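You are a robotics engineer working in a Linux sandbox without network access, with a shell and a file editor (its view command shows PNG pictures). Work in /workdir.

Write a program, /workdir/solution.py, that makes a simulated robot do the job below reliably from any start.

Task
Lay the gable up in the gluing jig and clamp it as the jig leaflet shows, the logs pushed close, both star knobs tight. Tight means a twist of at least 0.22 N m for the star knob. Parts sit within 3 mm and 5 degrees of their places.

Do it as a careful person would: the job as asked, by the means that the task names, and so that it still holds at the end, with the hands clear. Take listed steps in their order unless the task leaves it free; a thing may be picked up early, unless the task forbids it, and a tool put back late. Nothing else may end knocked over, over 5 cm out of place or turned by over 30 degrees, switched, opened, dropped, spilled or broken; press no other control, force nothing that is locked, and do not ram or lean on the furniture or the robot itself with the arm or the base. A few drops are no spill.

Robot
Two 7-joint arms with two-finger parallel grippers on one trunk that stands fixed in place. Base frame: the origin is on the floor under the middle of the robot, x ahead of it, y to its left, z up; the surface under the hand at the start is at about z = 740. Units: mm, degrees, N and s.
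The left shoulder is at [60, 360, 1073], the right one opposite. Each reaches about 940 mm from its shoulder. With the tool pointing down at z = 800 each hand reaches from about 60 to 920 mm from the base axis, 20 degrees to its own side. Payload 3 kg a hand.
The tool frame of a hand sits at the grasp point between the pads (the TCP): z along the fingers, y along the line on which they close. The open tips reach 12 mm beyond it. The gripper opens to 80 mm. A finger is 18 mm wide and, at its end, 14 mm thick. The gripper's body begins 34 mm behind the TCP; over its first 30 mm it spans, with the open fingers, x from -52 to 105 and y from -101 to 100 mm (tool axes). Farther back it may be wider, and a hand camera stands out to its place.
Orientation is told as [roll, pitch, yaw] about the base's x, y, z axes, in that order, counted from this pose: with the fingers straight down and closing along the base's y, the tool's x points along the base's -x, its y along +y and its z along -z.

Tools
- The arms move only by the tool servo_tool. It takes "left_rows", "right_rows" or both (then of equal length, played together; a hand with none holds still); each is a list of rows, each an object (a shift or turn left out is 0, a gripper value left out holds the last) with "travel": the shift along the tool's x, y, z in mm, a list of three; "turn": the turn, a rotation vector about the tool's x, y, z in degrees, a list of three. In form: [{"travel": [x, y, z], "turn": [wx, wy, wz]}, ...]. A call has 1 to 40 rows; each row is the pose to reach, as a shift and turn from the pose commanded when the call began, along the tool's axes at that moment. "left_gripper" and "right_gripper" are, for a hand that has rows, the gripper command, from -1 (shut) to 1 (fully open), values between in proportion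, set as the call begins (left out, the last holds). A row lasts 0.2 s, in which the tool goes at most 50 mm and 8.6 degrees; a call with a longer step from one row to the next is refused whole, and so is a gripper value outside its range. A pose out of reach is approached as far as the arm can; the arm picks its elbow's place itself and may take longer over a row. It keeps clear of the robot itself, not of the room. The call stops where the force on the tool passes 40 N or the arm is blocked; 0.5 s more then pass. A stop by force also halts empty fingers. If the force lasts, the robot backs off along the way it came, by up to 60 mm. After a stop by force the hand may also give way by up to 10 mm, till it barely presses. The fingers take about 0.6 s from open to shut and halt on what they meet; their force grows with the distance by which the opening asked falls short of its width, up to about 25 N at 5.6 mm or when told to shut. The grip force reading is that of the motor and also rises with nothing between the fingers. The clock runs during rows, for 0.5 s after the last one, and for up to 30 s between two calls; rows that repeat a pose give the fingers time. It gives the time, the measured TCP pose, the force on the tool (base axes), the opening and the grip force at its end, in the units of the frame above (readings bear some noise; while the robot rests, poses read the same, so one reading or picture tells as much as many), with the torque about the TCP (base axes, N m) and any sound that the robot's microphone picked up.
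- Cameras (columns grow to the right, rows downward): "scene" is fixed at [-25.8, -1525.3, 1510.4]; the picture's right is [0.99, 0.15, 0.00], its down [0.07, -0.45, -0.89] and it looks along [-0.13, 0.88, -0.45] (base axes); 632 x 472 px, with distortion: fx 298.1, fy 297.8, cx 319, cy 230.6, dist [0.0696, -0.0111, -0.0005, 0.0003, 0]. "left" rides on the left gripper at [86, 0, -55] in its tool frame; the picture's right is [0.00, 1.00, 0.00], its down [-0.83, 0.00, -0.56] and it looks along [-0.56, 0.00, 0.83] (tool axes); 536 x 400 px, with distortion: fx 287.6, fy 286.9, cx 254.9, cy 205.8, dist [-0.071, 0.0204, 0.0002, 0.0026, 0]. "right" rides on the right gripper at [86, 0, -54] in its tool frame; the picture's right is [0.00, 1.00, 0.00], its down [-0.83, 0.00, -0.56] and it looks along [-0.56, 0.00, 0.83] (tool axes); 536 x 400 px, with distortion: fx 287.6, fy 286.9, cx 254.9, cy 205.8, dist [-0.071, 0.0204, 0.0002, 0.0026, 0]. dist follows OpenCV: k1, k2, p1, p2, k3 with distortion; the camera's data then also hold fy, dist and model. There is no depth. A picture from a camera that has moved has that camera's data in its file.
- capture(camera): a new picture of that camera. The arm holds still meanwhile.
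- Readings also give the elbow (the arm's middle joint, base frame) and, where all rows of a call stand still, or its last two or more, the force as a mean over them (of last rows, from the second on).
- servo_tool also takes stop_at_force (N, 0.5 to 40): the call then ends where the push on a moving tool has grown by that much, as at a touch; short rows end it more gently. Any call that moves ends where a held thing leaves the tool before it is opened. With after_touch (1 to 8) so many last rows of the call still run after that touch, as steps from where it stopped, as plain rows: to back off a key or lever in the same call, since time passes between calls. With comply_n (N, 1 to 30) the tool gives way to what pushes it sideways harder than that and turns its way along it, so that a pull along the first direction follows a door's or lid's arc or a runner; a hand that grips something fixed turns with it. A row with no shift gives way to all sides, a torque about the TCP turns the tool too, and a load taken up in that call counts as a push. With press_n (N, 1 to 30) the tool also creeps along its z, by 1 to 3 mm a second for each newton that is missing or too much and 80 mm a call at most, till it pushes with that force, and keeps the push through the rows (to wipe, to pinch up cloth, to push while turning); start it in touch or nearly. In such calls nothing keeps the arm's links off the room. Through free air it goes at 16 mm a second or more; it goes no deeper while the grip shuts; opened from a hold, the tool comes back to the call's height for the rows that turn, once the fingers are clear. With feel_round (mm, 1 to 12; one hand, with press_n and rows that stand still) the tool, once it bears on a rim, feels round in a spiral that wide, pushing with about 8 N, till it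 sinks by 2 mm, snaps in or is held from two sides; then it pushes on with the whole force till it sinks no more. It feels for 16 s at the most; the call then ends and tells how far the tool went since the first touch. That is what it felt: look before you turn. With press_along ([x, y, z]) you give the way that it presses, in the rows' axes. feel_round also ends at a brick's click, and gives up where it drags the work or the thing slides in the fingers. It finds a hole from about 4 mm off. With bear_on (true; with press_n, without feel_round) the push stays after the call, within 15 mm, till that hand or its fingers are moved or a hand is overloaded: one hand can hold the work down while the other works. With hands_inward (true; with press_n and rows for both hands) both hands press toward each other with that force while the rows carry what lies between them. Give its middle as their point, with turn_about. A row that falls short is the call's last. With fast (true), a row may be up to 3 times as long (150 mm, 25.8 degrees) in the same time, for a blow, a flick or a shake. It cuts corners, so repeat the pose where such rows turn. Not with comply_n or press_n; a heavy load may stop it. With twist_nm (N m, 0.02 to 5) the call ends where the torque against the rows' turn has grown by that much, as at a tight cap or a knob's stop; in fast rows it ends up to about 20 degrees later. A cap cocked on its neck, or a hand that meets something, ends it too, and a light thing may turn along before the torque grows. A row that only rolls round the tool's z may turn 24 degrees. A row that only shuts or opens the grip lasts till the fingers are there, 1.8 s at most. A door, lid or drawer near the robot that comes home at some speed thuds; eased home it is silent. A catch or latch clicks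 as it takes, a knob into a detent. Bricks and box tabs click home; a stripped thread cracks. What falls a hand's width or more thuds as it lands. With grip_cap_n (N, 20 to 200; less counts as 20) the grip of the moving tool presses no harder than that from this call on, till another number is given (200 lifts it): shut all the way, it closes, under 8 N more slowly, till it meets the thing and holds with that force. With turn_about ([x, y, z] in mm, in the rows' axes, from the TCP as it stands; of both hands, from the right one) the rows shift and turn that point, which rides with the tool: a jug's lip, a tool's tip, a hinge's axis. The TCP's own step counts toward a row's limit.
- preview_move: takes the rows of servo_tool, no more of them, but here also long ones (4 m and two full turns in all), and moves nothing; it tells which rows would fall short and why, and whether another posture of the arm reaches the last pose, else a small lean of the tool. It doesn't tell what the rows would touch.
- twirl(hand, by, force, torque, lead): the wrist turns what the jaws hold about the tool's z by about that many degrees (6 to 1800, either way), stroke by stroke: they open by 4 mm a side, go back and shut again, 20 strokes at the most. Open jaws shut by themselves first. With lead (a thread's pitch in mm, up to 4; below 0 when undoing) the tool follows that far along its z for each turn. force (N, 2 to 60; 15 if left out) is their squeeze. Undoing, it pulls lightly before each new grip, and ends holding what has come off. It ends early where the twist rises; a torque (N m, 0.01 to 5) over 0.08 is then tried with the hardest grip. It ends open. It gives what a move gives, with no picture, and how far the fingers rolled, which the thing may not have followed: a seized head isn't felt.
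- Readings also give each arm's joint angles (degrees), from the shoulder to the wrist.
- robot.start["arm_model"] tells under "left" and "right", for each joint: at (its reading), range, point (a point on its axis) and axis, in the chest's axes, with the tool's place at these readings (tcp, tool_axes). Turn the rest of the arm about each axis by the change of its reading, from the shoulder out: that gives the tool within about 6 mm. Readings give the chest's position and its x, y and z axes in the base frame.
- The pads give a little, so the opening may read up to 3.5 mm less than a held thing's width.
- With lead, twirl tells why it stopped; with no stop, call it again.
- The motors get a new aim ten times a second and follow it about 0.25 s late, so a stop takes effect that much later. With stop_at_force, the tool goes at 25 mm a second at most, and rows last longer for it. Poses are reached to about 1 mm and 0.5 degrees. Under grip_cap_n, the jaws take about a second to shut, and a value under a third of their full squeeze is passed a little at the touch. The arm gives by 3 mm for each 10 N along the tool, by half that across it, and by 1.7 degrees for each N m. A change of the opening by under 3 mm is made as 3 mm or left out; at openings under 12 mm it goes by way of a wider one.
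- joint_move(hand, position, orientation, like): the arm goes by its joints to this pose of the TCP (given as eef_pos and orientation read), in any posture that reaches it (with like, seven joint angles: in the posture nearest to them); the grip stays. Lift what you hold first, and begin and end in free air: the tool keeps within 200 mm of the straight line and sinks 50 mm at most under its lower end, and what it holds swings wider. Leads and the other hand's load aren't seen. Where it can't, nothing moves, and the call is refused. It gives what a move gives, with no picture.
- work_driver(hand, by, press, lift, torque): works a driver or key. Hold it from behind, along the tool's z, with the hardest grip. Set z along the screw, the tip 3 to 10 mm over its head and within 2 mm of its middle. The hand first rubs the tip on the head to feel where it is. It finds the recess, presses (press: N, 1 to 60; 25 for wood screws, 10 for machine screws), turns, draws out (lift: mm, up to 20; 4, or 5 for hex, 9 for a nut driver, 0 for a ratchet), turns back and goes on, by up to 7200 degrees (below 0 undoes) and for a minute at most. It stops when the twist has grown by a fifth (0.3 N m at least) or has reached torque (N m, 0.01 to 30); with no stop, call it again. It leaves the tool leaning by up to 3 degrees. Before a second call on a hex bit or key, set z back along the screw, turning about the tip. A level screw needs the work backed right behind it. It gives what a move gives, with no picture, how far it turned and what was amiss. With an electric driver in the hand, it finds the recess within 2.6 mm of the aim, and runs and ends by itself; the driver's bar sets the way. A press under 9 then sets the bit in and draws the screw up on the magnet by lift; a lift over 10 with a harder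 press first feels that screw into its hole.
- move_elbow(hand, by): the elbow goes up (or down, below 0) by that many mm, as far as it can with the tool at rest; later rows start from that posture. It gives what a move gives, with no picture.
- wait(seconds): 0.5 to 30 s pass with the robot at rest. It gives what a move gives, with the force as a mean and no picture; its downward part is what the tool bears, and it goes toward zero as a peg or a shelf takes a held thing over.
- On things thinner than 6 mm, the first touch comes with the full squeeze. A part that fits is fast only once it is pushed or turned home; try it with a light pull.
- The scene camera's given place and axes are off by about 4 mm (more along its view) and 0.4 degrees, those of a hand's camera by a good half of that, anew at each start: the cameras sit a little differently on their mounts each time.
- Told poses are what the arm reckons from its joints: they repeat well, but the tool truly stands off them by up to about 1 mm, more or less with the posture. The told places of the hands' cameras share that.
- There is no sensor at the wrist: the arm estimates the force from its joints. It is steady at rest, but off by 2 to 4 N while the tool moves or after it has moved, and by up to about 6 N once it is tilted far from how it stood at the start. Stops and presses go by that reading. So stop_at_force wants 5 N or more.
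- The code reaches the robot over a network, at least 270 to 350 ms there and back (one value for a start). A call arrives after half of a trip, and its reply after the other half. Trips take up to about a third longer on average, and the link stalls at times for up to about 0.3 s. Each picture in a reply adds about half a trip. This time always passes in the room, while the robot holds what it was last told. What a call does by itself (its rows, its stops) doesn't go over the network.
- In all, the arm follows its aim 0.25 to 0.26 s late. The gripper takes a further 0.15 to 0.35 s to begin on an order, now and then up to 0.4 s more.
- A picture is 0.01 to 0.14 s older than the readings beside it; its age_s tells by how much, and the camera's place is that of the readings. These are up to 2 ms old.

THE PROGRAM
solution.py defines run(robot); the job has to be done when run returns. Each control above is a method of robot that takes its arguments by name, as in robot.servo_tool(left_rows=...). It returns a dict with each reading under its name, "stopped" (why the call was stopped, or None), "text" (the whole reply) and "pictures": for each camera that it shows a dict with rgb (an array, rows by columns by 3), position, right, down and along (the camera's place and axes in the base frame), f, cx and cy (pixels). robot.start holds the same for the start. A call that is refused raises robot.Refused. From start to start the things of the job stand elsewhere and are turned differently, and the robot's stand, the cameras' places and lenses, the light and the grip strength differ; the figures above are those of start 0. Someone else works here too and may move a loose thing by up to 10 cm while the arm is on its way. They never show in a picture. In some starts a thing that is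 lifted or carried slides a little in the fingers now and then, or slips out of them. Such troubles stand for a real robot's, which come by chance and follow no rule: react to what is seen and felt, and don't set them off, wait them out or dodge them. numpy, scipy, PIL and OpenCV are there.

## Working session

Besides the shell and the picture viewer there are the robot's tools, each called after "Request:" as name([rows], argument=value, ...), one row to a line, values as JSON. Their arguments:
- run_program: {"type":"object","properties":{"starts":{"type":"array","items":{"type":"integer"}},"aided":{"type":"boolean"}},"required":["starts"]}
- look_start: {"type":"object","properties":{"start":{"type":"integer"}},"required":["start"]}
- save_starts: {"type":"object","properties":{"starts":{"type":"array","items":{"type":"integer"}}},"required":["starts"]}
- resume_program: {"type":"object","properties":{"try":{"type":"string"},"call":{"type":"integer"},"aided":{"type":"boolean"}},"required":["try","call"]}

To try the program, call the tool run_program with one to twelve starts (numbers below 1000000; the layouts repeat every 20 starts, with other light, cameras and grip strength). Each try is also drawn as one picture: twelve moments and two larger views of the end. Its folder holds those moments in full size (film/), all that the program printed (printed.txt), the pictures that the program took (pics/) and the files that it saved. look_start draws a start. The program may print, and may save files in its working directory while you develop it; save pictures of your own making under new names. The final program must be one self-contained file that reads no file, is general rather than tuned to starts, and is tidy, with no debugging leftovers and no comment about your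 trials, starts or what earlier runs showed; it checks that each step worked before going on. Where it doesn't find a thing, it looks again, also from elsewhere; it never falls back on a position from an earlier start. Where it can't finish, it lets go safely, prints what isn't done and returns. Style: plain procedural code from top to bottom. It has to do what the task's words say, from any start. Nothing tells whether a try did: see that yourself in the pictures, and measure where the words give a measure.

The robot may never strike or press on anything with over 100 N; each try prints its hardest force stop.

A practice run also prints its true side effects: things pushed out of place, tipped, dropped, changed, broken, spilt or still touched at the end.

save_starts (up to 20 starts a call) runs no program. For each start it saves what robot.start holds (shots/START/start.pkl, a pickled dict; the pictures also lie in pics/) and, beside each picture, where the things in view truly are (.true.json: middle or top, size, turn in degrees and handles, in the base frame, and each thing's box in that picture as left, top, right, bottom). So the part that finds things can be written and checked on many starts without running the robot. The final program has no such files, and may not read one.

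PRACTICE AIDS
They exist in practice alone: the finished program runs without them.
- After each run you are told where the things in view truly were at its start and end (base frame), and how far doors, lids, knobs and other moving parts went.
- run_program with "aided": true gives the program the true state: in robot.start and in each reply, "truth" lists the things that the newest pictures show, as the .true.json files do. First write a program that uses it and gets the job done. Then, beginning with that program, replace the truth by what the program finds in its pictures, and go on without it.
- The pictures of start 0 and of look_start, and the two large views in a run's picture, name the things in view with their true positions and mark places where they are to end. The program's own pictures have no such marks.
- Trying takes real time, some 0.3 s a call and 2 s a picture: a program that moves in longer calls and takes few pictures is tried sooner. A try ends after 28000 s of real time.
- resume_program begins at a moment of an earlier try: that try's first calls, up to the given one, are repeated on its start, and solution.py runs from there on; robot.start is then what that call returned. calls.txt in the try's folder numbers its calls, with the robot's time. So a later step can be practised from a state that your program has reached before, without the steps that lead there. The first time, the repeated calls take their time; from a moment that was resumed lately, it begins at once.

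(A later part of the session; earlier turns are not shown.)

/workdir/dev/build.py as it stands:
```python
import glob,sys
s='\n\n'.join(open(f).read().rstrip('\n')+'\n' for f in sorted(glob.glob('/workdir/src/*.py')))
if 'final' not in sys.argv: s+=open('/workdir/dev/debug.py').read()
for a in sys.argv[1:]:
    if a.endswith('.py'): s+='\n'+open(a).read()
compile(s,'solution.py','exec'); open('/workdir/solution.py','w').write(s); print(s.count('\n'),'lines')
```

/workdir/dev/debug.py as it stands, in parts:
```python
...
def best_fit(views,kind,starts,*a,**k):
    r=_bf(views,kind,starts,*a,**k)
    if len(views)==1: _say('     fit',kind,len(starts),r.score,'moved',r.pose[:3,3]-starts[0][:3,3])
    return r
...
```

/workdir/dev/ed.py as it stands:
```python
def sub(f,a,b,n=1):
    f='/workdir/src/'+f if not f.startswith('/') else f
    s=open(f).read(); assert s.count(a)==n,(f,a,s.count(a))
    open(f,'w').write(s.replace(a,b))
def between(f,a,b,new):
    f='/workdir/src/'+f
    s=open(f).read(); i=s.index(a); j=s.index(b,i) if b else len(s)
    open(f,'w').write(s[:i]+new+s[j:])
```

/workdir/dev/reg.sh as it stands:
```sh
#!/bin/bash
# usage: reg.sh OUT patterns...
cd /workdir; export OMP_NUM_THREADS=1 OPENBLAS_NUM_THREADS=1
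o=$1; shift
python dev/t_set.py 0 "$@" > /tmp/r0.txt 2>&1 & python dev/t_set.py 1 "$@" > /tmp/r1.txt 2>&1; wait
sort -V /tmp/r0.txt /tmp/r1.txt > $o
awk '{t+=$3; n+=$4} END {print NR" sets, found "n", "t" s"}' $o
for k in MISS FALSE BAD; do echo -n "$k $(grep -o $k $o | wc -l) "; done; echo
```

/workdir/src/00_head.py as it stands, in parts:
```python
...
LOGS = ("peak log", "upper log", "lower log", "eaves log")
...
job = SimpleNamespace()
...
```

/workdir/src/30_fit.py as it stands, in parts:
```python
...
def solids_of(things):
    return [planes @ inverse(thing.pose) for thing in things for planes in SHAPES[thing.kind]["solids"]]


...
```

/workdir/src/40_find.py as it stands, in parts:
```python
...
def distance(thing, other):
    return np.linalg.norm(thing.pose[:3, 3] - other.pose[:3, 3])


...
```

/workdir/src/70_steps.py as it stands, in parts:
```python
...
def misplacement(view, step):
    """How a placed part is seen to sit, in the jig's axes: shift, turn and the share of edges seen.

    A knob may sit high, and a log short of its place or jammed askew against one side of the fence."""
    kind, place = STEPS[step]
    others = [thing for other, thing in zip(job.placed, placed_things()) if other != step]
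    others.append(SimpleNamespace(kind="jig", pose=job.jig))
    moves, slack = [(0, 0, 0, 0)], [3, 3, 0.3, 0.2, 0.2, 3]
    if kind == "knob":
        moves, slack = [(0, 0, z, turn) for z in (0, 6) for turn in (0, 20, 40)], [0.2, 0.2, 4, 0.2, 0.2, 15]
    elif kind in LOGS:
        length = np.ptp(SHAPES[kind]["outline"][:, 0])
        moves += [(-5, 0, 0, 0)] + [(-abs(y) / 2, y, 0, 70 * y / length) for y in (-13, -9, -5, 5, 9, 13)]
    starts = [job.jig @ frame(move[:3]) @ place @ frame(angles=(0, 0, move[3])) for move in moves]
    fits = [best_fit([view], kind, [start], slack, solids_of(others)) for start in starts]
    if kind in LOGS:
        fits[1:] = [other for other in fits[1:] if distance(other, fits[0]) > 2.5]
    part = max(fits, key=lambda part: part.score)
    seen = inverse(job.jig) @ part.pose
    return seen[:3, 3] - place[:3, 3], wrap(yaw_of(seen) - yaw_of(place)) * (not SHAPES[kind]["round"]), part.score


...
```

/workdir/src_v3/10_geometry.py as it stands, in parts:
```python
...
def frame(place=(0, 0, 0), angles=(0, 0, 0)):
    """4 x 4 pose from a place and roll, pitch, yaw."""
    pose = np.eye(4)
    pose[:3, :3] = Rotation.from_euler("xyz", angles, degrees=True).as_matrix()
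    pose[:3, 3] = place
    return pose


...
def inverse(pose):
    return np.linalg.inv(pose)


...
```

View /tmp/a.png

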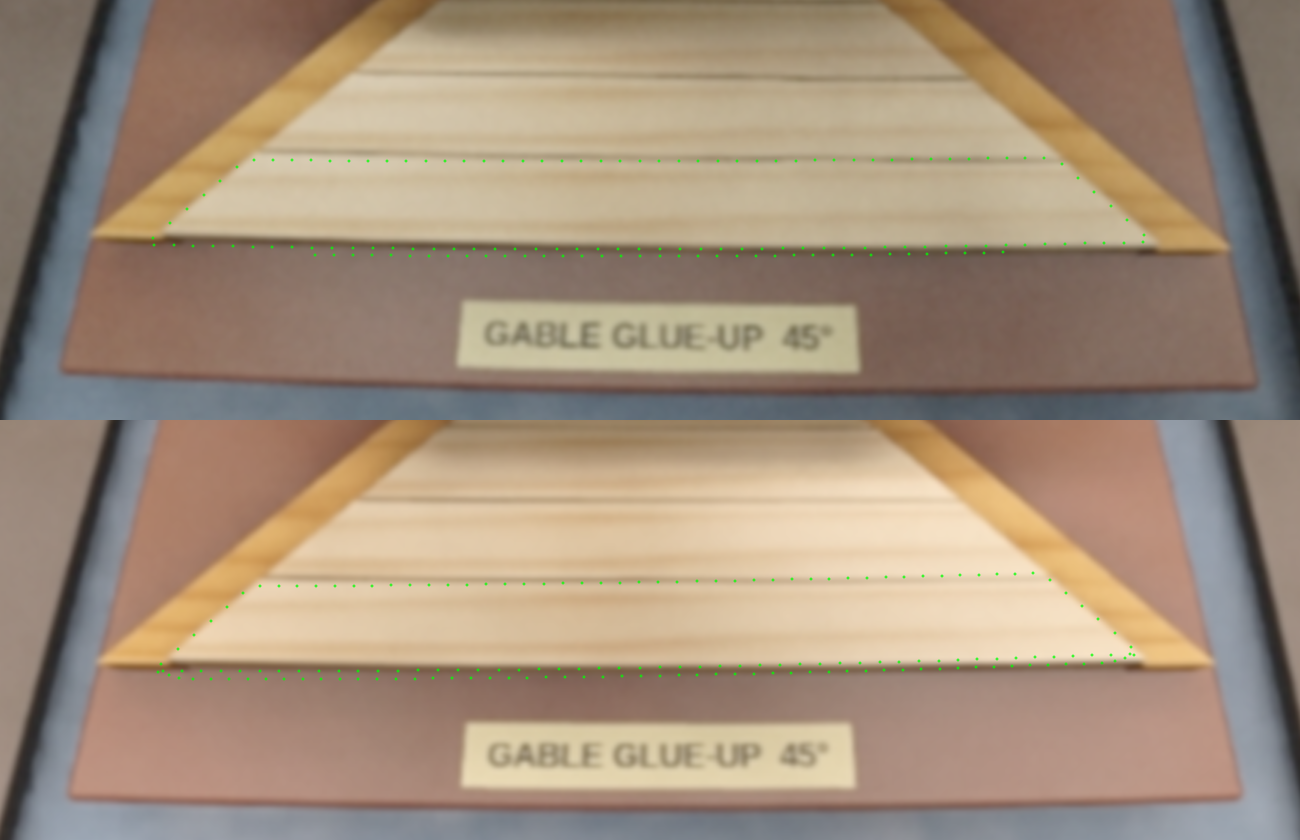

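```bash
cd /workdir && export OMP_NUM_THREADS=1 OPENBLAS_NUM_THREADS=1 && cat > /tmp/e.py <<'EOF'
exec(open('dev/ed.py').read())
sub('70_steps.py','''    fits = [best_fit([view], kind, [start], slack, solids_of(others)) for start in starts]
    if kind in LOGS:
        fits[1:] = [other for other in fits[1:] if distance(other, fits[0]) > 2.5]
    part = max(fits, key=lambda part: part.score)
''','''    home, best = (best_fit([view], kind, group, slack, solids_of(others)) for group in (starts[:1], starts))
    part = best if best.score > home.score + 0.18 * (kind in LOGS) else home
''')
EOF
python /tmp/e.py; (python dev/t_chk2.py 0 010 015 023 025 > /tmp/c0.txt 2>&1 & python dev/t_chk2.py 1 010 015 023 025 > /tmp/c1.txt 2>&1; wait); cat /tmp/c0.txt /tmp/c1.txt | grep -v HELD | cut -c1-220
```

```text
015_start155 111 eaves log 4 [-1.5  0.5  0. ] 0.1 0.71 | old [-0.3, 0.7, -0.0] 0.3 0.54 [([410.0, -80.0, 768.0], -90.0)] [470.6, -78.8]
015_start157 166 eaves log 7 [-1.9  0.5 -0. ] 0.2 0.72 | old [-0.5, -0.7, 0.0] 0.06 0.5 [([608.0, -31.0, 768.0], -90.0)] [668.4, -31.1]
023_start188 191 eaves log 5 [-1.3 -0.3  0. ] -0.2 0.7 | old [-0.1, -0.1, -0.0] -0.05 0.5 [([410.0, -30.0, 768.0], -90.0)] [470.8, -29.6]
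held 254 [[0.04, 0.17, 0.6, 1.23, 1.61], [0.0, 0.18, 0.63, 1.29, 2.97], [0.0, 0.05, 0.55, 2.17, 5.6], [0.0, 0.0, 0.6, 2.2, 5.6]]
chk 138 [[0.47, 0.56, 0.67, 0.73, 0.76], [0.06, 0.11, 0.41, 0.95, 1.99], [-1.94, -0.84, -0.01, 0.35, 0.5], [0.0, 0.01, 0.09, 0.3, 0.69]]
010_start125 132 eaves log 5 [-1.5 -1.1 -0. ] -0.2 0.77 | old [-0.3, -0.3, -0.0] 0.14 0.5 [([410.0, 69.0, 768.0], -90.0)] [470.1, 69.9]
010_start139 166 eaves log 6 [-1.9 -0.7  0. ] -0.4 0.6 | old [-2.0, -0.7, 0.1] -0.47 0.61 [([455.0, 20.0, 768.0], -92.0)] [516.2, 19.1]
015_start142 190 eaves log 9 [-1.3  0.8 -0. ] 0.4 0.63 | old [-0.2, 0.1, -0.0] 0.03 0.46 [([460.0, 70.0, 768.0], -90.0)] [520.6, 69.9]
023_start193 363 eaves log 6 [-1.3 -0.6 -0. ] -0.2 0.76 | old [-1.3, -0.4, -0.0] -0.24 0.76 [([456.0, -31.0, 768.0], -92.0)] [517.4, -31.0]
025_start208 97 lower log 3 [-4.7  7.5  0. ] 3.2 0.79 | old [-1.2, 1.5, -0.0] 0.86 0.41 [([426.0, -22.0, 768.0], -87.0)] [470.4, -29.6]
held 233 [[0.06, 0.17, 0.6, 1.37, 2.09], [0.0, 0.2, 0.63, 1.41, 8.61], [0.01, 0.07, 0.69, 1.84, 4.02], [0.0, 0.1, 0.7, 1.9, 3.4]]
chk 129 [[0.46, 0.54, 0.66, 0.72, 0.79], [0.06, 0.14, 0.44, 1.24, 8.89], [-4.7, -0.95, -0.1, 0.31, 0.45], [0.0, 0.01, 0.1, 0.47, 3.18]]
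```

```bash
cd /workdir && export OMP_NUM_THREADS=1 OPENBLAS_NUM_THREADS=1 && cat > /tmp/e.py <<'EOF'
exec(open('dev/ed.py').read())
sub('70_steps.py','''    part = best if best.score > home.score + 0.18 * (kind in LOGS) else home
''','''    part = best if kind not in LOGS or (best.score > home.score + 0.17 and distance(best, home) > 2.5) else home
''')
EOF
python /tmp/e.py; cat dev/x_short.py dev/x_drop.py; cat dev/hard.txt dev/hard23.txt | head -40; ls dev/set | cut -c1-3 | uniq -c; ls /tmp/*.txt dev/*.txt
```

```text
TRIES_PER_STEP=1 if False else 3
class _Enough(BaseException): pass
_next=do_next_step
def do_next_step(after_mishap):
    if len(job.placed)>=5 or (len(job.placed)==4 and after_mishap): raise _Enough
    _next(after_mishap)
_run2=run
def run(robot):
    try: _run2(robot)
    except _Enough: print('ENOUGH',len(job.placed))
_bring=bring_over
_dropped=set()
def bring_over(hand,step):
    rng=np.random.default_rng(int(abs(job.robot.start['left_eef_pos'][0]*10+job.jig_tint['left']*1e5))+step)
    aim=aim_for(hand,step)
    if aim is not None and step not in _dropped and rng.random()<(0.5 if step<4 else 0.75):
        _dropped.add(step)
        a,b=(np.r_[p[:2],TRAVEL_Z,p[3:]] for p in (job.aim[hand],aim))
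        n=rows_between(a,b,40,7); f=rng.uniform(0,0.9)
        glide(hand,a,a+f*(b-a))
        kind,job.held=job.held.kind,None
        play(hand,[a+min(f+k/n,1)*(b-a) for k in (1,2,3,3)],80)
        _say('TESTDROP',kind,job.aim[hand])
        raise Mishap('test drop of the '+kind)
    return _bring(hand,step)
_srch=search
def search(kind):
    r=_srch(kind); _say('SEARCHED',kind,[(_six(p.pose),round(float(p.score),2)) for p in r],_tr(kind)); return r
016_start160_248
016_start160_266
016_start160_282
016_start160_306
016_start160_332
016_start160_340
016_start160_358
016_start160_426
016_start160_476
016_start160_510
016_start163_224
016_start163_256
016_start163_290
016_start163_524
016_start163_584
016_start171_118
016_start172_212
016_start172_220
016_start172_280
016_start172_386
016_start172_420
016_start172_446
016_start172_480
016_start172_548
016_start174_131
016_start174_140
016_start174_179
016_start174_195
016_start174_238
016_start174_348
016_start171_82
016_start171_96
016_start174_67
016_start174_81
016_start179_149
016_start179_200
023_start182_311
023_start182_345
023_start184_351
023_start184_385
     16 008
     18 009
     30 010
     21 015
    120 016
    218 023
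/tmp/all023.txt
/tmp/c0.txt
/tmp/c1.txt
/tmp/l.txt
/tmp/mk0.txt
/tmp/mk1.txt
/tmp/o.txt
/tmp/r.txt
/tmp/r0.txt
/tmp/r1.txt
dev/a0.txt
dev/a1.txt
dev/hard.txt
dev/hard23.txt
dev/r_023.txt
dev/r_023_before.txt
dev/r_all.txt
dev/r_base_hard.txt
dev/r_new.txt
dev/r_old016.txt
```

```bash
cd /workdir && export OMP_NUM_THREADS=1 OPENBLAS_NUM_THREADS=1 && cat > dev/x_jam.py <<'EOF'
TRIES_PER_STEP=4
class _Enough(BaseException): pass
_next=do_next_step
def do_next_step(after_mishap):
    if len(job.placed)>=4: raise _Enough
    _next(after_mishap)
_sdp=set_down_pose
def set_down_pose(step):
    rng=np.random.default_rng(int(abs(job.jig_tint['left']*1e5))+step)
    return job.jig@frame((0,rng.choice([-1,1])*rng.uniform(5,13),0))@inverse(job.jig)@_sdp(step)
_run2=run
def run(robot):
    try: _run2(robot)
    except _Enough: print('ENOUGH',len(job.placed))
EOF
python dev/build.py dev/x_jam.py; (nohup bash dev/reg.sh dev/r_new2.txt 008_ 009_ 010_ 015_ > /tmp/reg1.out 2>&1 &)
```

```text
1635 lines
```

Request:
run_program(starts=[210,211,212,213,221,229], aided=true)

```text
start 210: the program ran to its end; ended at 366 s after 159 calls; force stops 0; side effects: none; picture: runs/026_start210/film.png
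truly, at the start (base frame, mm): eaves mitered log middle [625.0, 321.0, 756.0], turned -90.0 degrees; lower mitered log middle [453.0, 321.0, 756.0], turned -117.0 degrees; upper mitered log middle [683.0, 248.0, 756.0], turned 79.0 degrees; peak mitered log middle [560.0, 329.0, 756.0], turned -90.0 degrees; heel spacer middle [499.0, -373.0, 756.0], turned -130.0 degrees; clamping bar middle [463.0, -251.0, 755.0], turned -90.0 degrees; thick washer middle [622.0, -190.0, 758.0], turned -91.0 degrees; heel spacer middle [695.0, -433.0, 753.0], turned 43.0 degrees; clamping bar middle [556.0, -328.0, 755.0], turned -89.0 degrees; thick washer middle [622.0, -260.0, 758.0], turned -91.0 degrees; star knob middle [731.0, -218.0, 759.0], turned -177.0 degrees; star knob middle [565.0, -206.0, 759.0], turned -8.0 degrees; gable stock board middle [600.0, 325.0, 744.0], turned -90.0 degrees; clamp board middle [601.0, -280.0, 751.0], turned -91.0 degrees; gluing jig middle [620.0, 20.0, 771.0], turned -90.0 degrees; jig leaflet middle [873.0, 49.0, 873.0], turned -90.0 degrees
truly, at the end (base frame, mm): eaves mitered log middle [560.0, 20.0, 768.0], turned -90.0 degrees; lower mitered log middle [580.0, 20.0, 768.0], turned -90.0 degrees; upper mitered log middle [599.0, 20.0, 768.0], turned -90.0 degrees; peak mitered log middle [619.0, 20.0, 768.0], turned -90.0 degrees; clamping bar middle [463.0, -251.0, 755.0], turned -90.0 degrees; thick washer middle [622.0, -190.0, 758.0], turned -91.0 degrees; heel spacer middle [695.0, -433.0, 753.0], turned 43.0 degrees; clamping bar middle [556.0, -328.0, 755.0], turned -89.0 degrees; star knob middle [731.0, -218.0, 759.0], turned -177.0 degrees; star knob middle [565.0, -206.0, 759.0], turned -8.0 degrees; gluing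 jig middle [620.0, 20.0, 771.0], turned -90.0 degrees; jig leaflet middle [873.0, 49.0, 873.0], turned -90.0 degrees; clamp board middle [601.0, -280.0, 751.0], turned -91.0 degrees; gable stock board middle [600.0, 325.0, 744.0], turned -90.0 degrees
truly, parts that move: gift box left back ear turns from 90 (shut) to 0 (open) degrees: 0 at the start, 0 to 0 on the way, 0 at the end
Setback: the upper log slipped out of the fingers
ENOUGH 4

start 211: the program ran to its end; ended at 326 s after 140 calls; force stops 0; side effects: none; picture: runs/026_start211/film.png
truly, at the start (base frame, mm): eaves mitered log middle [575.0, 271.0, 756.0], turned -90.0 degrees; lower mitered log middle [446.0, 381.0, 756.0], turned -70.0 degrees; upper mitered log middle [640.0, 263.0, 756.0], turned -90.0 degrees; peak mitered log middle [401.0, 199.0, 756.0], turned 166.0 degrees; heel spacer middle [625.0, -436.0, 756.0], turned -58.0 degrees; clamping bar middle [383.0, -329.0, 746.0], turned 93.0 degrees; thick washer middle [570.0, -245.0, 758.0], turned -90.0 degrees; heel spacer middle [545.0, -477.0, 756.0], turned 149.0 degrees; clamping bar middle [500.0, -315.0, 755.0], turned -90.0 degrees; thick washer middle [570.0, -315.0, 758.0], turned -90.0 degrees; star knob middle [643.0, -372.0, 759.0], turned -177.0 degrees; star knob middle [447.0, -340.0, 759.0], turned -99.0 degrees; gable stock board middle [550.0, 275.0, 744.0], turned -90.0 degrees; clamp board middle [550.0, -335.0, 751.0], turned -90.0 degrees; gluing jig middle [570.0, -30.0, 771.0], turned -90.0 degrees; jig leaflet middle [818.0, 14.0, 873.0], turned -89.0 degrees
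truly, at the end (base frame, mm): eaves mitered log middle [511.0, -30.0, 768.0], turned -90.0 degrees; lower mitered log middle [530.0, -30.0, 768.0], turned -90.0 degrees; upper mitered log middle [550.0, -30.0, 768.0], turned -90.0 degrees; peak mitered log middle [569.0, -30.0, 768.0], turned -90.0 degrees; heel spacer middle [625.0, -436.0, 756.0], turned -58.0 degrees; clamping bar middle [383.0, -329.0, 746.0], turned 93.0 degrees; thick washer middle [570.0, -245.0, 758.0], turned -90.0 degrees; heel spacer middle [545.0, -477.0, 756.0], turned 149.0 degrees; clamping bar middle [500.0, -315.0, 755.0], turned -90.0 degrees; star knob middle [643.0, -372.0, 759.0], turned -177.0 degrees; star knob middle [447.0, -340.0, 759.0], turned -99.0 degrees; gluing jig middle [570.0, -30.0, 771.0], turned -90.0 degrees; jig leaflet middle [818.0, 14.0, 873.0], turned -89.0 degrees; clamp board middle [550.0, -335.0, 751.0], turned -90.0 degrees; gable stock board middle [550.0, 275.0, 744.0], turned -90.0 degrees
ENOUGH 4

start 212: the program ran to its end; ended at 333 s after 140 calls; force stops 0; side effects: none; picture: runs/026_start212/film.png
truly, at the start (base frame, mm): eaves mitered log middle [631.0, 354.0, 756.0], turned -98.0 degrees; lower mitered log middle [491.0, 398.0, 756.0], turned -92.0 degrees; upper mitered log middle [684.0, 366.0, 756.0], turned -92.0 degrees; peak mitered log middle [726.0, 285.0, 756.0], turned 89.0 degrees; heel spacer middle [494.0, -302.0, 756.0], turned -166.0 degrees; clamping bar middle [492.0, -172.0, 755.0], turned -86.0 degrees; thick washer middle [620.0, -145.0, 758.0], turned -90.0 degrees; heel spacer middle [719.0, -185.0, 756.0], turned -106.0 degrees; clamping bar middle [435.0, -294.0, 746.0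], turned -89.0 degrees; thick washer middle [620.0, -215.0, 758.0], turned -90.0 degrees; star knob middle [745.0, -344.0, 759.0], turned 33.0 degrees; star knob middle [632.0, -392.0, 751.0], turned -90.0 degrees; clamp board middle [600.0, -235.0, 751.0], turned -90.0 degrees; gable stock board middle [595.0, 382.0, 744.0], turned -92.0 degrees; bed leaflet middle [889.0, -350.0, 873.0], turned -90.0 degrees; gluing jig middle [620.0, 70.0, 771.0], turned -90.0 degrees
truly, at the end (base frame, mm): eaves mitered log middle [561.0, 70.0, 768.0], turned -90.0 degrees; lower mitered log middle [580.0, 70.0, 768.0], turned -90.0 degrees; upper mitered log middle [600.0, 70.0, 768.0], turned -90.0 degrees; peak mitered log middle [619.0, 70.0, 768.0], turned -90.0 degrees; clamping bar middle [492.0, -172.0, 755.0], turned -86.0 degrees; thick washer middle [620.0, -145.0, 758.0], turned -90.0 degrees; heel spacer middle [719.0, -185.0, 756.0], turned -106.0 degrees; clamping bar middle [435.0, -294.0, 746.0], turned -89.0 degrees; star knob middle [745.0, -344.0, 759.0], turned 33.0 degrees; star knob middle [632.0, -392.0, 751.0], turned -90.0 degrees; gluing jig middle [620.0, 70.0, 771.0], turned -90.0 degrees; jig leaflet middle [875.0, 105.0, 873.0], turned -91.0 degrees; clamp board middle [600.0, -235.0, 751.0], turned -90.0 degrees; gable stock board middle [595.0, 382.0, 744.0], turned -92.0 degrees
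truly, parts that move: gift box left lid wing turns from 90 (shut) to 0 (open) degrees: 0 at the start, 0 to 0 on the way, 0 at the end; gift box lid turns from 90 (shut) to 0 (open) degrees: 0 at the start, 0 to 0 on the way, 0 at the end; gift box left back ear turns from 90 (shut) to 0 (open) degrees: 0 at the start, 0 to 0 on the way, 0 at the end; gift box left side turns from 90 (shut) to 0 (open) degrees: 0 at the start, 0 to 0 on the way, 0 at the end
ENOUGH 4

start 213: the program ran to its end; ended at 355 s after 146 calls; force stops 0; side effects: none; picture: runs/026_start213/film.png
truly, at the start (base frame, mm): eaves mitered log middle [525.0, 271.0, 756.0], turned -90.0 degrees; lower mitered log middle [420.0, 358.0, 756.0], turned -91.0 degrees; upper mitered log middle [590.0, 263.0, 756.0], turned -90.0 degrees; peak mitered log middle [342.0, 232.0, 755.0], turned -114.0 degrees; heel spacer middle [567.0, -304.0, 756.0], turned -168.0 degrees; clamping bar middle [351.0, -265.0, 755.0], turned 60.0 degrees; thick washer middle [521.0, -247.0, 758.0], turned -90.0 degrees; heel spacer middle [624.0, -314.0, 756.0], turned 175.0 degrees; clamping bar middle [441.0, -287.0, 755.0], turned 83.0 degrees; thick washer middle [521.0, -317.0, 758.0], turned -90.0 degrees; star knob middle [648.0, -447.0, 759.0], turned -63.0 degrees; star knob middle [573.0, -415.0, 759.0], turned 38.0 degrees; clamp board middle [501.0, -337.0, 751.0], turned -90.0 degrees; gable stock board middle [500.0, 275.0, 744.0], turned -90.0 degrees; gluing jig middle [520.0, -30.0, 771.0], turned -90.0 degrees; jig leaflet middle [785.0, 20.0, 873.0], turned -90.0 degrees
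truly, at the end (base frame, mm): eaves mitered log middle [460.0, -30.0, 768.0], turned -90.0 degrees; lower mitered log middle [480.0, -30.0, 768.0], turned -90.0 degrees; upper mitered log middle [499.0, -30.0, 768.0], turned -90.0 degrees; peak mitered log middle [519.0, -30.0, 768.0], turned -90.0 degrees; heel spacer middle [567.0, -304.0, 756.0], turned -168.0 degrees; clamping bar middle [351.0, -265.0, 755.0], turned 60.0 degrees; thick washer middle [521.0, -247.0, 758.0], turned -90.0 degrees; heel spacer middle [624.0, -314.0, 756.0], turned 175.0 degrees; clamping bar middle [441.0, -287.0, 755.0], turned 83.0 degrees; star knob middle [648.0, -447.0, 759.0], turned -63.0 degrees; star knob middle [573.0, -415.0, 759.0], turned 38.0 degrees; gluing jig middle [520.0, -30.0, 771.0], turned -90.0 degrees; jig leaflet middle [785.0, 20.0, 873.0], turned -90.0 degrees; gable stock board middle [500.0, 275.0, 744.0], turned -90.0 degrees; clamp board middle [501.0, -337.0, 751.0], turned -90.0 degrees
ENOUGH 4

start 221: the program ran to its end; ended at 362 s after 152 calls; force stops 0; side effects: none; picture: runs/026_start221/film.png
truly, at the start (base frame, mm): eaves mitered log middle [625.0, 271.0, 756.0], turned -90.0 degrees; lower mitered log middle [495.0, 287.0, 756.0], turned -90.0 degrees; upper mitered log middle [677.0, 238.0, 756.0], turned 95.0 degrees; peak mitered log middle [553.0, 385.0, 756.0], turned -103.0 degrees; heel spacer middle [726.0, -426.0, 756.0], turned 158.0 degrees; clamping bar middle [480.0, -421.0, 755.0], turned 89.0 degrees; thick washer middle [620.0, -245.0, 758.0], turned -90.0 degrees; heel spacer middle [724.0, -472.0, 756.0], turned -155.0 degrees; clamping bar middle [550.0, -315.0, 755.0],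 turned -90.0 degrees; thick washer middle [620.0, -315.0, 758.0], turned -90.0 degrees; star knob middle [527.0, -474.0, 759.0], turned -92.0 degrees; star knob middle [762.0, -373.0, 751.0], turned -83.0 degrees; gable stock board middle [600.0, 275.0, 744.0], turned -90.0 degrees; clamp board middle [600.0, -335.0, 751.0], turned -90.0 degrees; gluing jig middle [620.0, -30.0, 771.0], turned -90.0 degrees; bed leaflet middle [889.0, -450.0, 873.0], turned -90.0 degrees
truly, at the end (base frame, mm): eaves mitered log middle [561.0, -30.0, 768.0], turned -90.0 degrees; lower mitered log middle [580.0, -30.0, 768.0], turned -90.0 degrees; upper mitered log middle [600.0, -30.0, 768.0], turned -90.0 degrees; peak mitered log middle [619.0, -30.0, 768.0], turned -90.0 degrees; heel spacer middle [726.0, -426.0, 756.0], turned 158.0 degrees; clamping bar middle [480.0, -421.0, 755.0], turned 89.0 degrees; thick washer middle [620.0, -245.0, 758.0], turned -90.0 degrees; heel spacer middle [724.0, -472.0, 756.0], turned -155.0 degrees; clamping bar middle [550.0, -315.0, 755.0], turned -90.0 degrees; star knob middle [527.0, -474.0, 759.0], turned -92.0 degrees; star knob middle [762.0, -373.0, 751.0], turned -83.0 degrees; gluing jig middle [620.0, -30.0, 771.0], turned -90.0 degrees; jig leaflet middle [875.0, -4.0, 873.0], turned -92.0 degrees; gable stock board middle [600.0, 275.0, 744.0], turned -90.0 degrees; clamp board middle [600.0, -335.0, 751.0], turned -90.0 degrees
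Setback: the upper log is no longer where it was
ENOUGH 4

start 229: the program ran to its end; ended at 396 s after 175 calls; force stops 0; side effects: none; picture: runs/026_start229/film.png
truly, at the start (base frame, mm): eaves mitered log middle [625.0, 371.0, 756.0], turned -90.0 degrees; lower mitered log middle [484.0, 417.0, 756.0], turned -61.0 degrees; upper mitered log middle [690.0, 363.0, 756.0], turned -90.0 degrees; peak mitered log middle [560.0, 379.0, 756.0], turned -90.0 degrees; heel spacer middle [722.0, -287.0, 756.0], turned -45.0 degrees; clamping bar middle [480.0, -214.0, 755.0], turned -94.0 degrees; thick washer middle [615.0, -153.0, 758.0], turned -94.0 degrees; heel spacer middle [518.0, -381.0, 756.0], turned 20.0 degrees; clamping bar middle [532.0, -198.0, 755.0], turned -104.0 degrees; thick washer middle [610.0, -223.0, 758.0], turned -94.0 degrees; star knob middle [603.0, -368.0, 759.0], turned 168.0 degrees; star knob middle [682.0, -382.0, 759.0], turned -128.0 degrees; clamp board middle [589.0, -241.0, 751.0], turned -94.0 degrees; gluing jig middle [620.0, 70.0, 771.0], turned -90.0 degrees; gable stock board middle [600.0, 375.0, 744.0], turned -90.0 degrees; bed leaflet middle [889.0, -350.0, 873.0], turned -90.0 degrees
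truly, at the end (base frame, mm): eaves mitered log middle [561.0, 70.0, 768.0], turned -90.0 degrees; lower mitered log middle [580.0, 70.0, 768.0], turned -90.0 degrees; upper mitered log middle [600.0, 70.0, 768.0], turned -90.0 degrees; peak mitered log middle [619.0, 70.0, 768.0], turned -90.0 degrees; clamping bar middle [480.0, -214.0, 755.0], turned -94.0 degrees; thick washer middle [615.0, -153.0, 758.0], turned -94.0 degrees; heel spacer middle [518.0, -381.0, 756.0], turned 20.0 degrees; clamping bar middle [532.0, -198.0, 755.0], turned -104.0 degrees; star knob middle [603.0, -368.0, 759.0], turned 168.0 degrees; star knob middle [682.0, -382.0, 759.0], turned -128.0 degrees; gluing jig middle [620.0, 70.0, 771.0], turned -90.0 degrees; jig leaflet middle [875.0, 108.0, 873.0], turned -89.0 degrees; gable stock board middle [600.0, 375.0, 744.0], turned -90.0 degrees; clamp board middle [589.0, -241.0, 751.0], turned -94.0 degrees
Setback: the upper log slipped out of the fingers
ENOUGH 4
```

```bash
cd /workdir && for r in runs/026_*; do echo == $r; grep -E "CHECK|PUSHED|MISHAP|cal |stop|ASIDE" $r/trace.txt | awk '{k=$0; sub(/^ *[0-9]+ /,"",k); if(k!=p) print; p=k}' | cut -c1-170; done; cat /tmp/reg1.out
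```

```text
== runs/026_start210
  25 #13 cal right [620.9, 20.2, 761.5, 0.0, 0.0, -0.0] [1.1, -0.9, 4.9, -0.2, 0.1, -0.2]
  52 #24 cal left [620.1, 20.2, 761.2, 0.0, 0.0, 0.1] [2.0, 2.8, 0.3, -0.3, 0.1, -0.1]
 104 #48    stop servo_tool [593.1, 19.9, 777.2] F [-3.1, -0.5, -1.1] w 0.0 stopped in row 17 (left hand): the force on the tool changed by as much as was asked; the comm
 115 #51 CHECK peak log [-2.7, -4.7, -0.0] -4.0 0.69
 132 #57 PUSHED AGAIN 0
 136 #59 CHECK peak log [0.1, -0.0, -0.1] -0.4 0.66
 149 #66    stop servo_tool [618.3, 109.3, 845.6] F [-0.1, 2.6, -1.5] w 0.0 stopped in row 18 (left hand): the held thing left the tool; the commanded pose is now the mea
 154 #66 MISHAP in put the upper log slipped out of the fingers
 208 #94    stop servo_tool [573.4, 20.1, 777.0] F [-3.0, 0.9, 1.1] w 0.0 stopped in row 17 (left hand): the force on the tool changed by as much as was asked; the comman
 218 #97 CHECK upper log [-2.6, -5.1, -0.1] -2.75 0.75
 235 #103 PUSHED AGAIN 1
 239 #105 CHECK upper log [-0.1, 0.1, -0.1] 0.03 0.67
 272 #121    stop servo_tool [554.6, 20.1, 777.3] F [-3.1, 1.5, -0.3] w 0.0 stopped in row 17 (left hand): the force on the tool changed by as much as was asked; the comm
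 283 #124 CHECK lower log [-2.1, -4.5, -0.1] -1.66 0.78
 299 #130 PUSHED AGAIN 2
 303 #132 CHECK lower log [0.1, 0.2, -0.1] 0.07 0.68
 334 #148    stop servo_tool [532.1, 19.4, 777.0] F [-0.8, 0.8, -0.2] w 0.0 stopped in row 16 (left hand): the force on the tool changed by as much as was asked; the comm
 344 #151 CHECK eaves log [-5.4, 10.5, -0.1] 3.47 0.9
 361 #157 PUSHED AGAIN 3
 365 #159 CHECK eaves log [0.3, -0.1, 0.0] 0.08 0.63
== runs/026_start211
  26 #13 cal right [570.6, -30.1, 760.9, 0.1, -0.0, 0.0] [-0.1, -1.0, -2.9, -0.1, 0.2, -0.2]
  53 #24 cal left [569.8, -30.0, 761.8, 0.1, 0.1, -0.1] [1.4, 1.5, -1.8, 0.0, 0.1, 0.2]
 109 #48    stop servo_tool [543.4, -30.8, 777.9] F [-2.1, -1.0, 1.1] w 0.0 stopped in row 17 (left hand): the force on the tool changed by as much as was asked; the comm
 120 #51 CHECK peak log [-2.6, 4.1, -0.0] 3.47 0.63
 130 #56    stop servo_tool [545.8, -28.3, 778.1] F [-0.5, 0.2, 0.6] w 0.0 stopped in row 19 (left hand): the force on the tool changed by as much as was asked; the comma
 137 #57 PUSHED AGAIN 0
 141 #59 CHECK peak log [-0.2, -0.4, -0.0] -0.19 0.65
 181 #78 CHECK upper log [-2.4, 5.0, -0.1] 2.77 0.72
 198 #84 PUSHED AGAIN 1
 202 #86 CHECK upper log [0.1, -0.3, -0.1] -0.01 0.6
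 232 #102    stop servo_tool [502.9, -29.6, 778.2] F [-1.2, -0.1, 0.3] w 0.0 stopped in row 17 (left hand): the force on the tool changed by as much as was asked; the com
 243 #105 CHECK lower log [-4.3, -8.6, 0.0] -3.56 0.78
 260 #111 PUSHED AGAIN 2
 264 #113 CHECK lower log [-0.0, -0.3, -0.1] -0.09 0.66
 294 #129    stop servo_tool [482.8, -30.9, 777.7] F [-2.1, -0.8, -1.1] w 0.0 stopped in row 17 (left hand): the force on the tool changed by as much as was asked; the co
 304 #132 CHECK eaves log [-4.7, 9.8, -0.1] 3.17 0.9
 321 #138 PUSHED AGAIN 3
 325 #140 CHECK eaves log [0.4, 0.6, -0.0] 0.21 0.56
== runs/026_start212
  25 #13 cal right [620.0, 70.4, 761.6, 0.0, -0.0, 0.0] [-0.4, 0.9, -5.9, -0.3, 0.0, 0.1]
  53 #24 cal left [620.5, 70.4, 762.3, 0.1, -0.0, 0.1] [0.3, -0.5, 0.3, -0.2, 0.2, 0.0]
 112 #48    stop servo_tool [593.4, 70.2, 778.1] F [-0.9, 0.8, 0.1] w 0.0 stopped in row 17 (left hand): the force on the tool changed by as much as was asked; the comman
 122 #51 CHECK peak log [-2.4, 4.7, -0.0] 3.85 0.64
 133 #56    stop servo_tool [596.2, 70.7, 778.7] F [0.7, 2.4, 0.3] w 0.0 stopped in row 20 (left hand): the force on the tool changed by as much as was asked; the command
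 140 #57 PUSHED AGAIN 0
 144 #59 CHECK peak log [-0.1, -0.3, -0.0] -0.22 0.68
 175 #75    stop servo_tool [571.4, 69.8, 778.0] F [-1.4, 0.5, -1.6] w 0.0 stopped in row 16 (left hand): the force on the tool changed by as much as was asked; the comma
 185 #78 CHECK upper log [-5.5, 10.5, -0.1] 6.0 0.77
 202 #84 PUSHED AGAIN 1
 206 #86 CHECK upper log [0.2, -0.2, -0.1] 0.01 0.64
 238 #102    stop servo_tool [554.6, 69.9, 778.0] F [-1.5, 0.3, 0.7] w 0.0 stopped in row 17 (left hand): the force on the tool changed by as much as was asked; the comma
 248 #105 CHECK lower log [-2.7, 5.8, -0.1] 2.36 0.8
 266 #111 PUSHED AGAIN 2
 270 #113 CHECK lower log [0.2, 0.0, -0.0] 0.01 0.67
 301 #129    stop servo_tool [534.2, 70.3, 778.4] F [-1.0, 0.9, 0.2] w 0.0 stopped in row 17 (left hand): the force on the tool changed by as much as was asked; the comma
 311 #132 CHECK eaves log [-3.3, -6.7, -0.1] -2.18 0.84
 328 #138 PUSHED AGAIN 3
 332 #140 CHECK eaves log [0.3, 0.2, -0.0] 0.04 0.65
== runs/026_start213
  26 #13 cal right [520.3, -29.9, 761.3, 0.0, -0.0, 0.0] [-0.3, 0.4, 0.5, -0.1, -0.1, 0.1]
  54 #24 cal left [520.6, -29.6, 762.2, 0.0, -0.1, 0.0] [0.9, 0.5, -3.2, -0.1, -0.0, 0.0]
 128 #53    stop servo_tool [492.0, -29.7, 776.8] F [-2.7, -1.3, -1.2] w 0.0 stopped in row 17 (right hand): the force on the tool changed by as much as was asked; the co
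 138 #56 CHECK peak log [-3.8, -6.9, -0.0] -6.18 0.72
 156 #62 PUSHED AGAIN 0
 160 #64 CHECK peak log [-0.1, 0.0, -0.0] -0.19 0.75
 197 #81    stop servo_tool [473.3, -30.0, 778.2] F [-3.4, 1.2, 4.2] w 0.0 stopped in row 17 (left hand): the force on the tool changed by as much as was asked; the comma
 208 #84 CHECK upper log [-4.4, 7.9, -0.0] 4.4 0.75
 225 #90 PUSHED AGAIN 1
 229 #92 CHECK upper log [-0.9, -0.2, -0.0] 0.0 0.64
 260 #108    stop servo_tool [452.5, -30.4, 778.1] F [-3.2, 1.9, 0.3] w 0.0 stopped in row 17 (left hand): the force on the tool changed by as much as was asked; the comm
 271 #111 CHECK lower log [-5.8, 10.3, 0.1] 4.1 0.78
 281 #116    stop servo_tool [457.1, -28.8, 778.0] F [-0.4, 3.9, 1.7] w 0.0 stopped in row 21 (left hand): the force on the tool changed by as much as was asked; the comm
 288 #117 PUSHED AGAIN 2
 292 #119 CHECK lower log [-0.6, -0.0, -0.0] -0.03 0.65
 323 #135    stop servo_tool [432.8, -29.4, 777.6] F [-0.3, 2.8, 2.7] w 0.0 stopped in row 17 (left hand): the force on the tool changed by as much as was asked; the comm
 333 #138 CHECK eaves log [-5.3, -10.5, -0.0] -3.54 0.87
 350 #144 PUSHED AGAIN 3
 355 #146 CHECK eaves log [0.1, 0.8, -0.0] 0.17 0.55
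== runs/026_start221
  26 #13 cal right [619.9, -30.1, 761.4, 0.0, 0.1, -0.1] [-0.7, 0.4, -4.9, -0.3, 0.2, 0.2]
  55 #24 cal left [619.7, -30.7, 760.3, -0.1, 0.0, 0.1] [-3.7, -2.4, -0.6, -0.1, 0.3, -0.2]
 108 #48    stop servo_tool [591.3, -30.1, 776.2] F [-3.9, 0.5, 0.4] w 0.0 stopped in row 17 (left hand): the force on the tool changed by as much as was asked; the comma
 119 #51 CHECK peak log [-4.8, -8.0, -0.0] -7.02 0.71
 136 #57 PUSHED AGAIN 0
 140 #59 CHECK peak log [0.1, 0.3, -0.1] 0.03 0.67
 146 #61 MISHAP in take the upper log is no longer where it was
 202 #87    stop servo_tool [572.6, -29.6, 776.4] F [-3.6, 0.0, -0.6] w 0.0 stopped in row 17 (left hand): the force on the tool changed by as much as was asked; the comm
 212 #90 CHECK upper log [-4.3, -7.0, -0.1] -3.85 0.78
 230 #96 PUSHED AGAIN 1
 234 #98 CHECK upper log [-0.5, 0.3, -0.1] 0.08 0.68
 266 #114    stop servo_tool [553.7, -30.9, 776.7] F [-3.0, -1.5, 0.2] w 0.0 stopped in row 17 (left hand): the force on the tool changed by as much as was asked; the com
 276 #117 CHECK lower log [-3.1, 6.4, -0.1] 2.75 0.8
 294 #123 PUSHED AGAIN 2
 298 #125 CHECK lower log [-0.7, 0.6, -0.1] 0.31 0.69
 329 #141    stop servo_tool [533.0, -30.7, 776.7] F [-2.5, -2.3, 0.8] w 0.0 stopped in row 16 (left hand): the force on the tool changed by as much as was asked; the com
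 340 #144 CHECK eaves log [-5.7, 10.2, -0.0] 3.54 0.8
 350 #149    stop servo_tool [537.4, -28.7, 776.4] F [-1.2, 0.0, -0.6] w 0.0 stopped in row 21 (left hand): the force on the tool changed by as much as was asked; the com
 357 #150 PUSHED AGAIN 3
 361 #152 CHECK eaves log [-0.8, 0.0, 0.0] 0.01 0.69
== runs/026_start229
  24 #13 cal right [620.1, 70.5, 760.3, -0.0, 0.0, -0.1] [1.2, 0.8, 5.5, 0.1, 0.0, -0.2]
  52 #24 cal left [620.4, 69.9, 762.1, 0.1, 0.0, -0.0] [0.7, 1.1, 1.7, -0.1, 0.1, -0.2]
 102 #48    stop servo_tool [591.3, 70.2, 777.5] F [-1.6, -0.2, 0.7] w 0.0 stopped in row 17 (left hand): the force on the tool changed by as much as was asked; the comma
 112 #51 CHECK peak log [-5.0, -9.2, -0.0] -8.27 0.74
 123 #56    stop servo_tool [590.4, 56.4, 778.5] F [1.3, -0.3, 0.9] w 0.0 stopped in row 16 (left hand): the force on the tool changed by as much as was asked; the comman
 128 #57 PUSHED AGAIN 0
 132 #59 CHECK peak log [-3.3, -5.7, -0.1] -5.11 0.71
 149 #65 PUSHED AGAIN 0
 153 #67 CHECK peak log [-0.2, 0.2, -0.0] -0.15 0.73
 170 #76    stop servo_tool [576.6, 85.6, 796.0] F [-0.4, -0.6, 1.3] w 0.0 stopped in row 6 (left hand): the held thing left the tool; the commanded pose is now the measu
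 173 #76 MISHAP in put the upper log slipped out of the fingers
 244 #110    stop servo_tool [573.6, 69.1, 778.2] F [-2.7, 0.2, 1.4] w 0.0 stopped in row 17 (left hand): the force on the tool changed by as much as was asked; the comma
 254 #113 CHECK upper log [-2.7, 6.1, -0.1] 3.46 0.75
 270 #119 PUSHED AGAIN 1
 274 #121 CHECK upper log [0.2, -0.1, -0.1] -0.03 0.66
 303 #137    stop servo_tool [554.6, 69.3, 778.4] F [-1.4, 0.2, 1.5] w 0.0 stopped in row 17 (left hand): the force on the tool changed by as much as was asked; the comma
 314 #140 CHECK lower log [-2.3, 5.2, -0.2] 2.07 0.78
 330 #146 PUSHED AGAIN 2
 334 #148 CHECK lower log [0.2, 0.3, -0.1] -0.01 0.68
 364 #164    stop servo_tool [533.8, 69.0, 778.0] F [-0.8, 0.3, 0.1] w 0.0 stopped in row 17 (left hand): the force on the tool changed by as much as was asked; the comma
 374 #167 CHECK eaves log [-3.7, 7.6, -0.2] 2.44 0.9
 384 #172    stop servo_tool [537.5, 71.8, 778.2] F [-0.4, 0.7, 1.0] w 0.0 stopped in row 21 (left hand): the force on the tool changed by as much as was asked; the comma
 391 #173 PUSHED AGAIN 3
 395 #175 CHECK eaves log [0.3, 0.1, -0.0] -0.04 0.7
```

```bash
cd /workdir && python dev/build.py; cat /tmp/reg1.out; df -h /workdir | tail -1; du -sh runs
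```

```text
1620 lines
/dev/vda        252G   12G   70G  15% /
8.1G	runs
```

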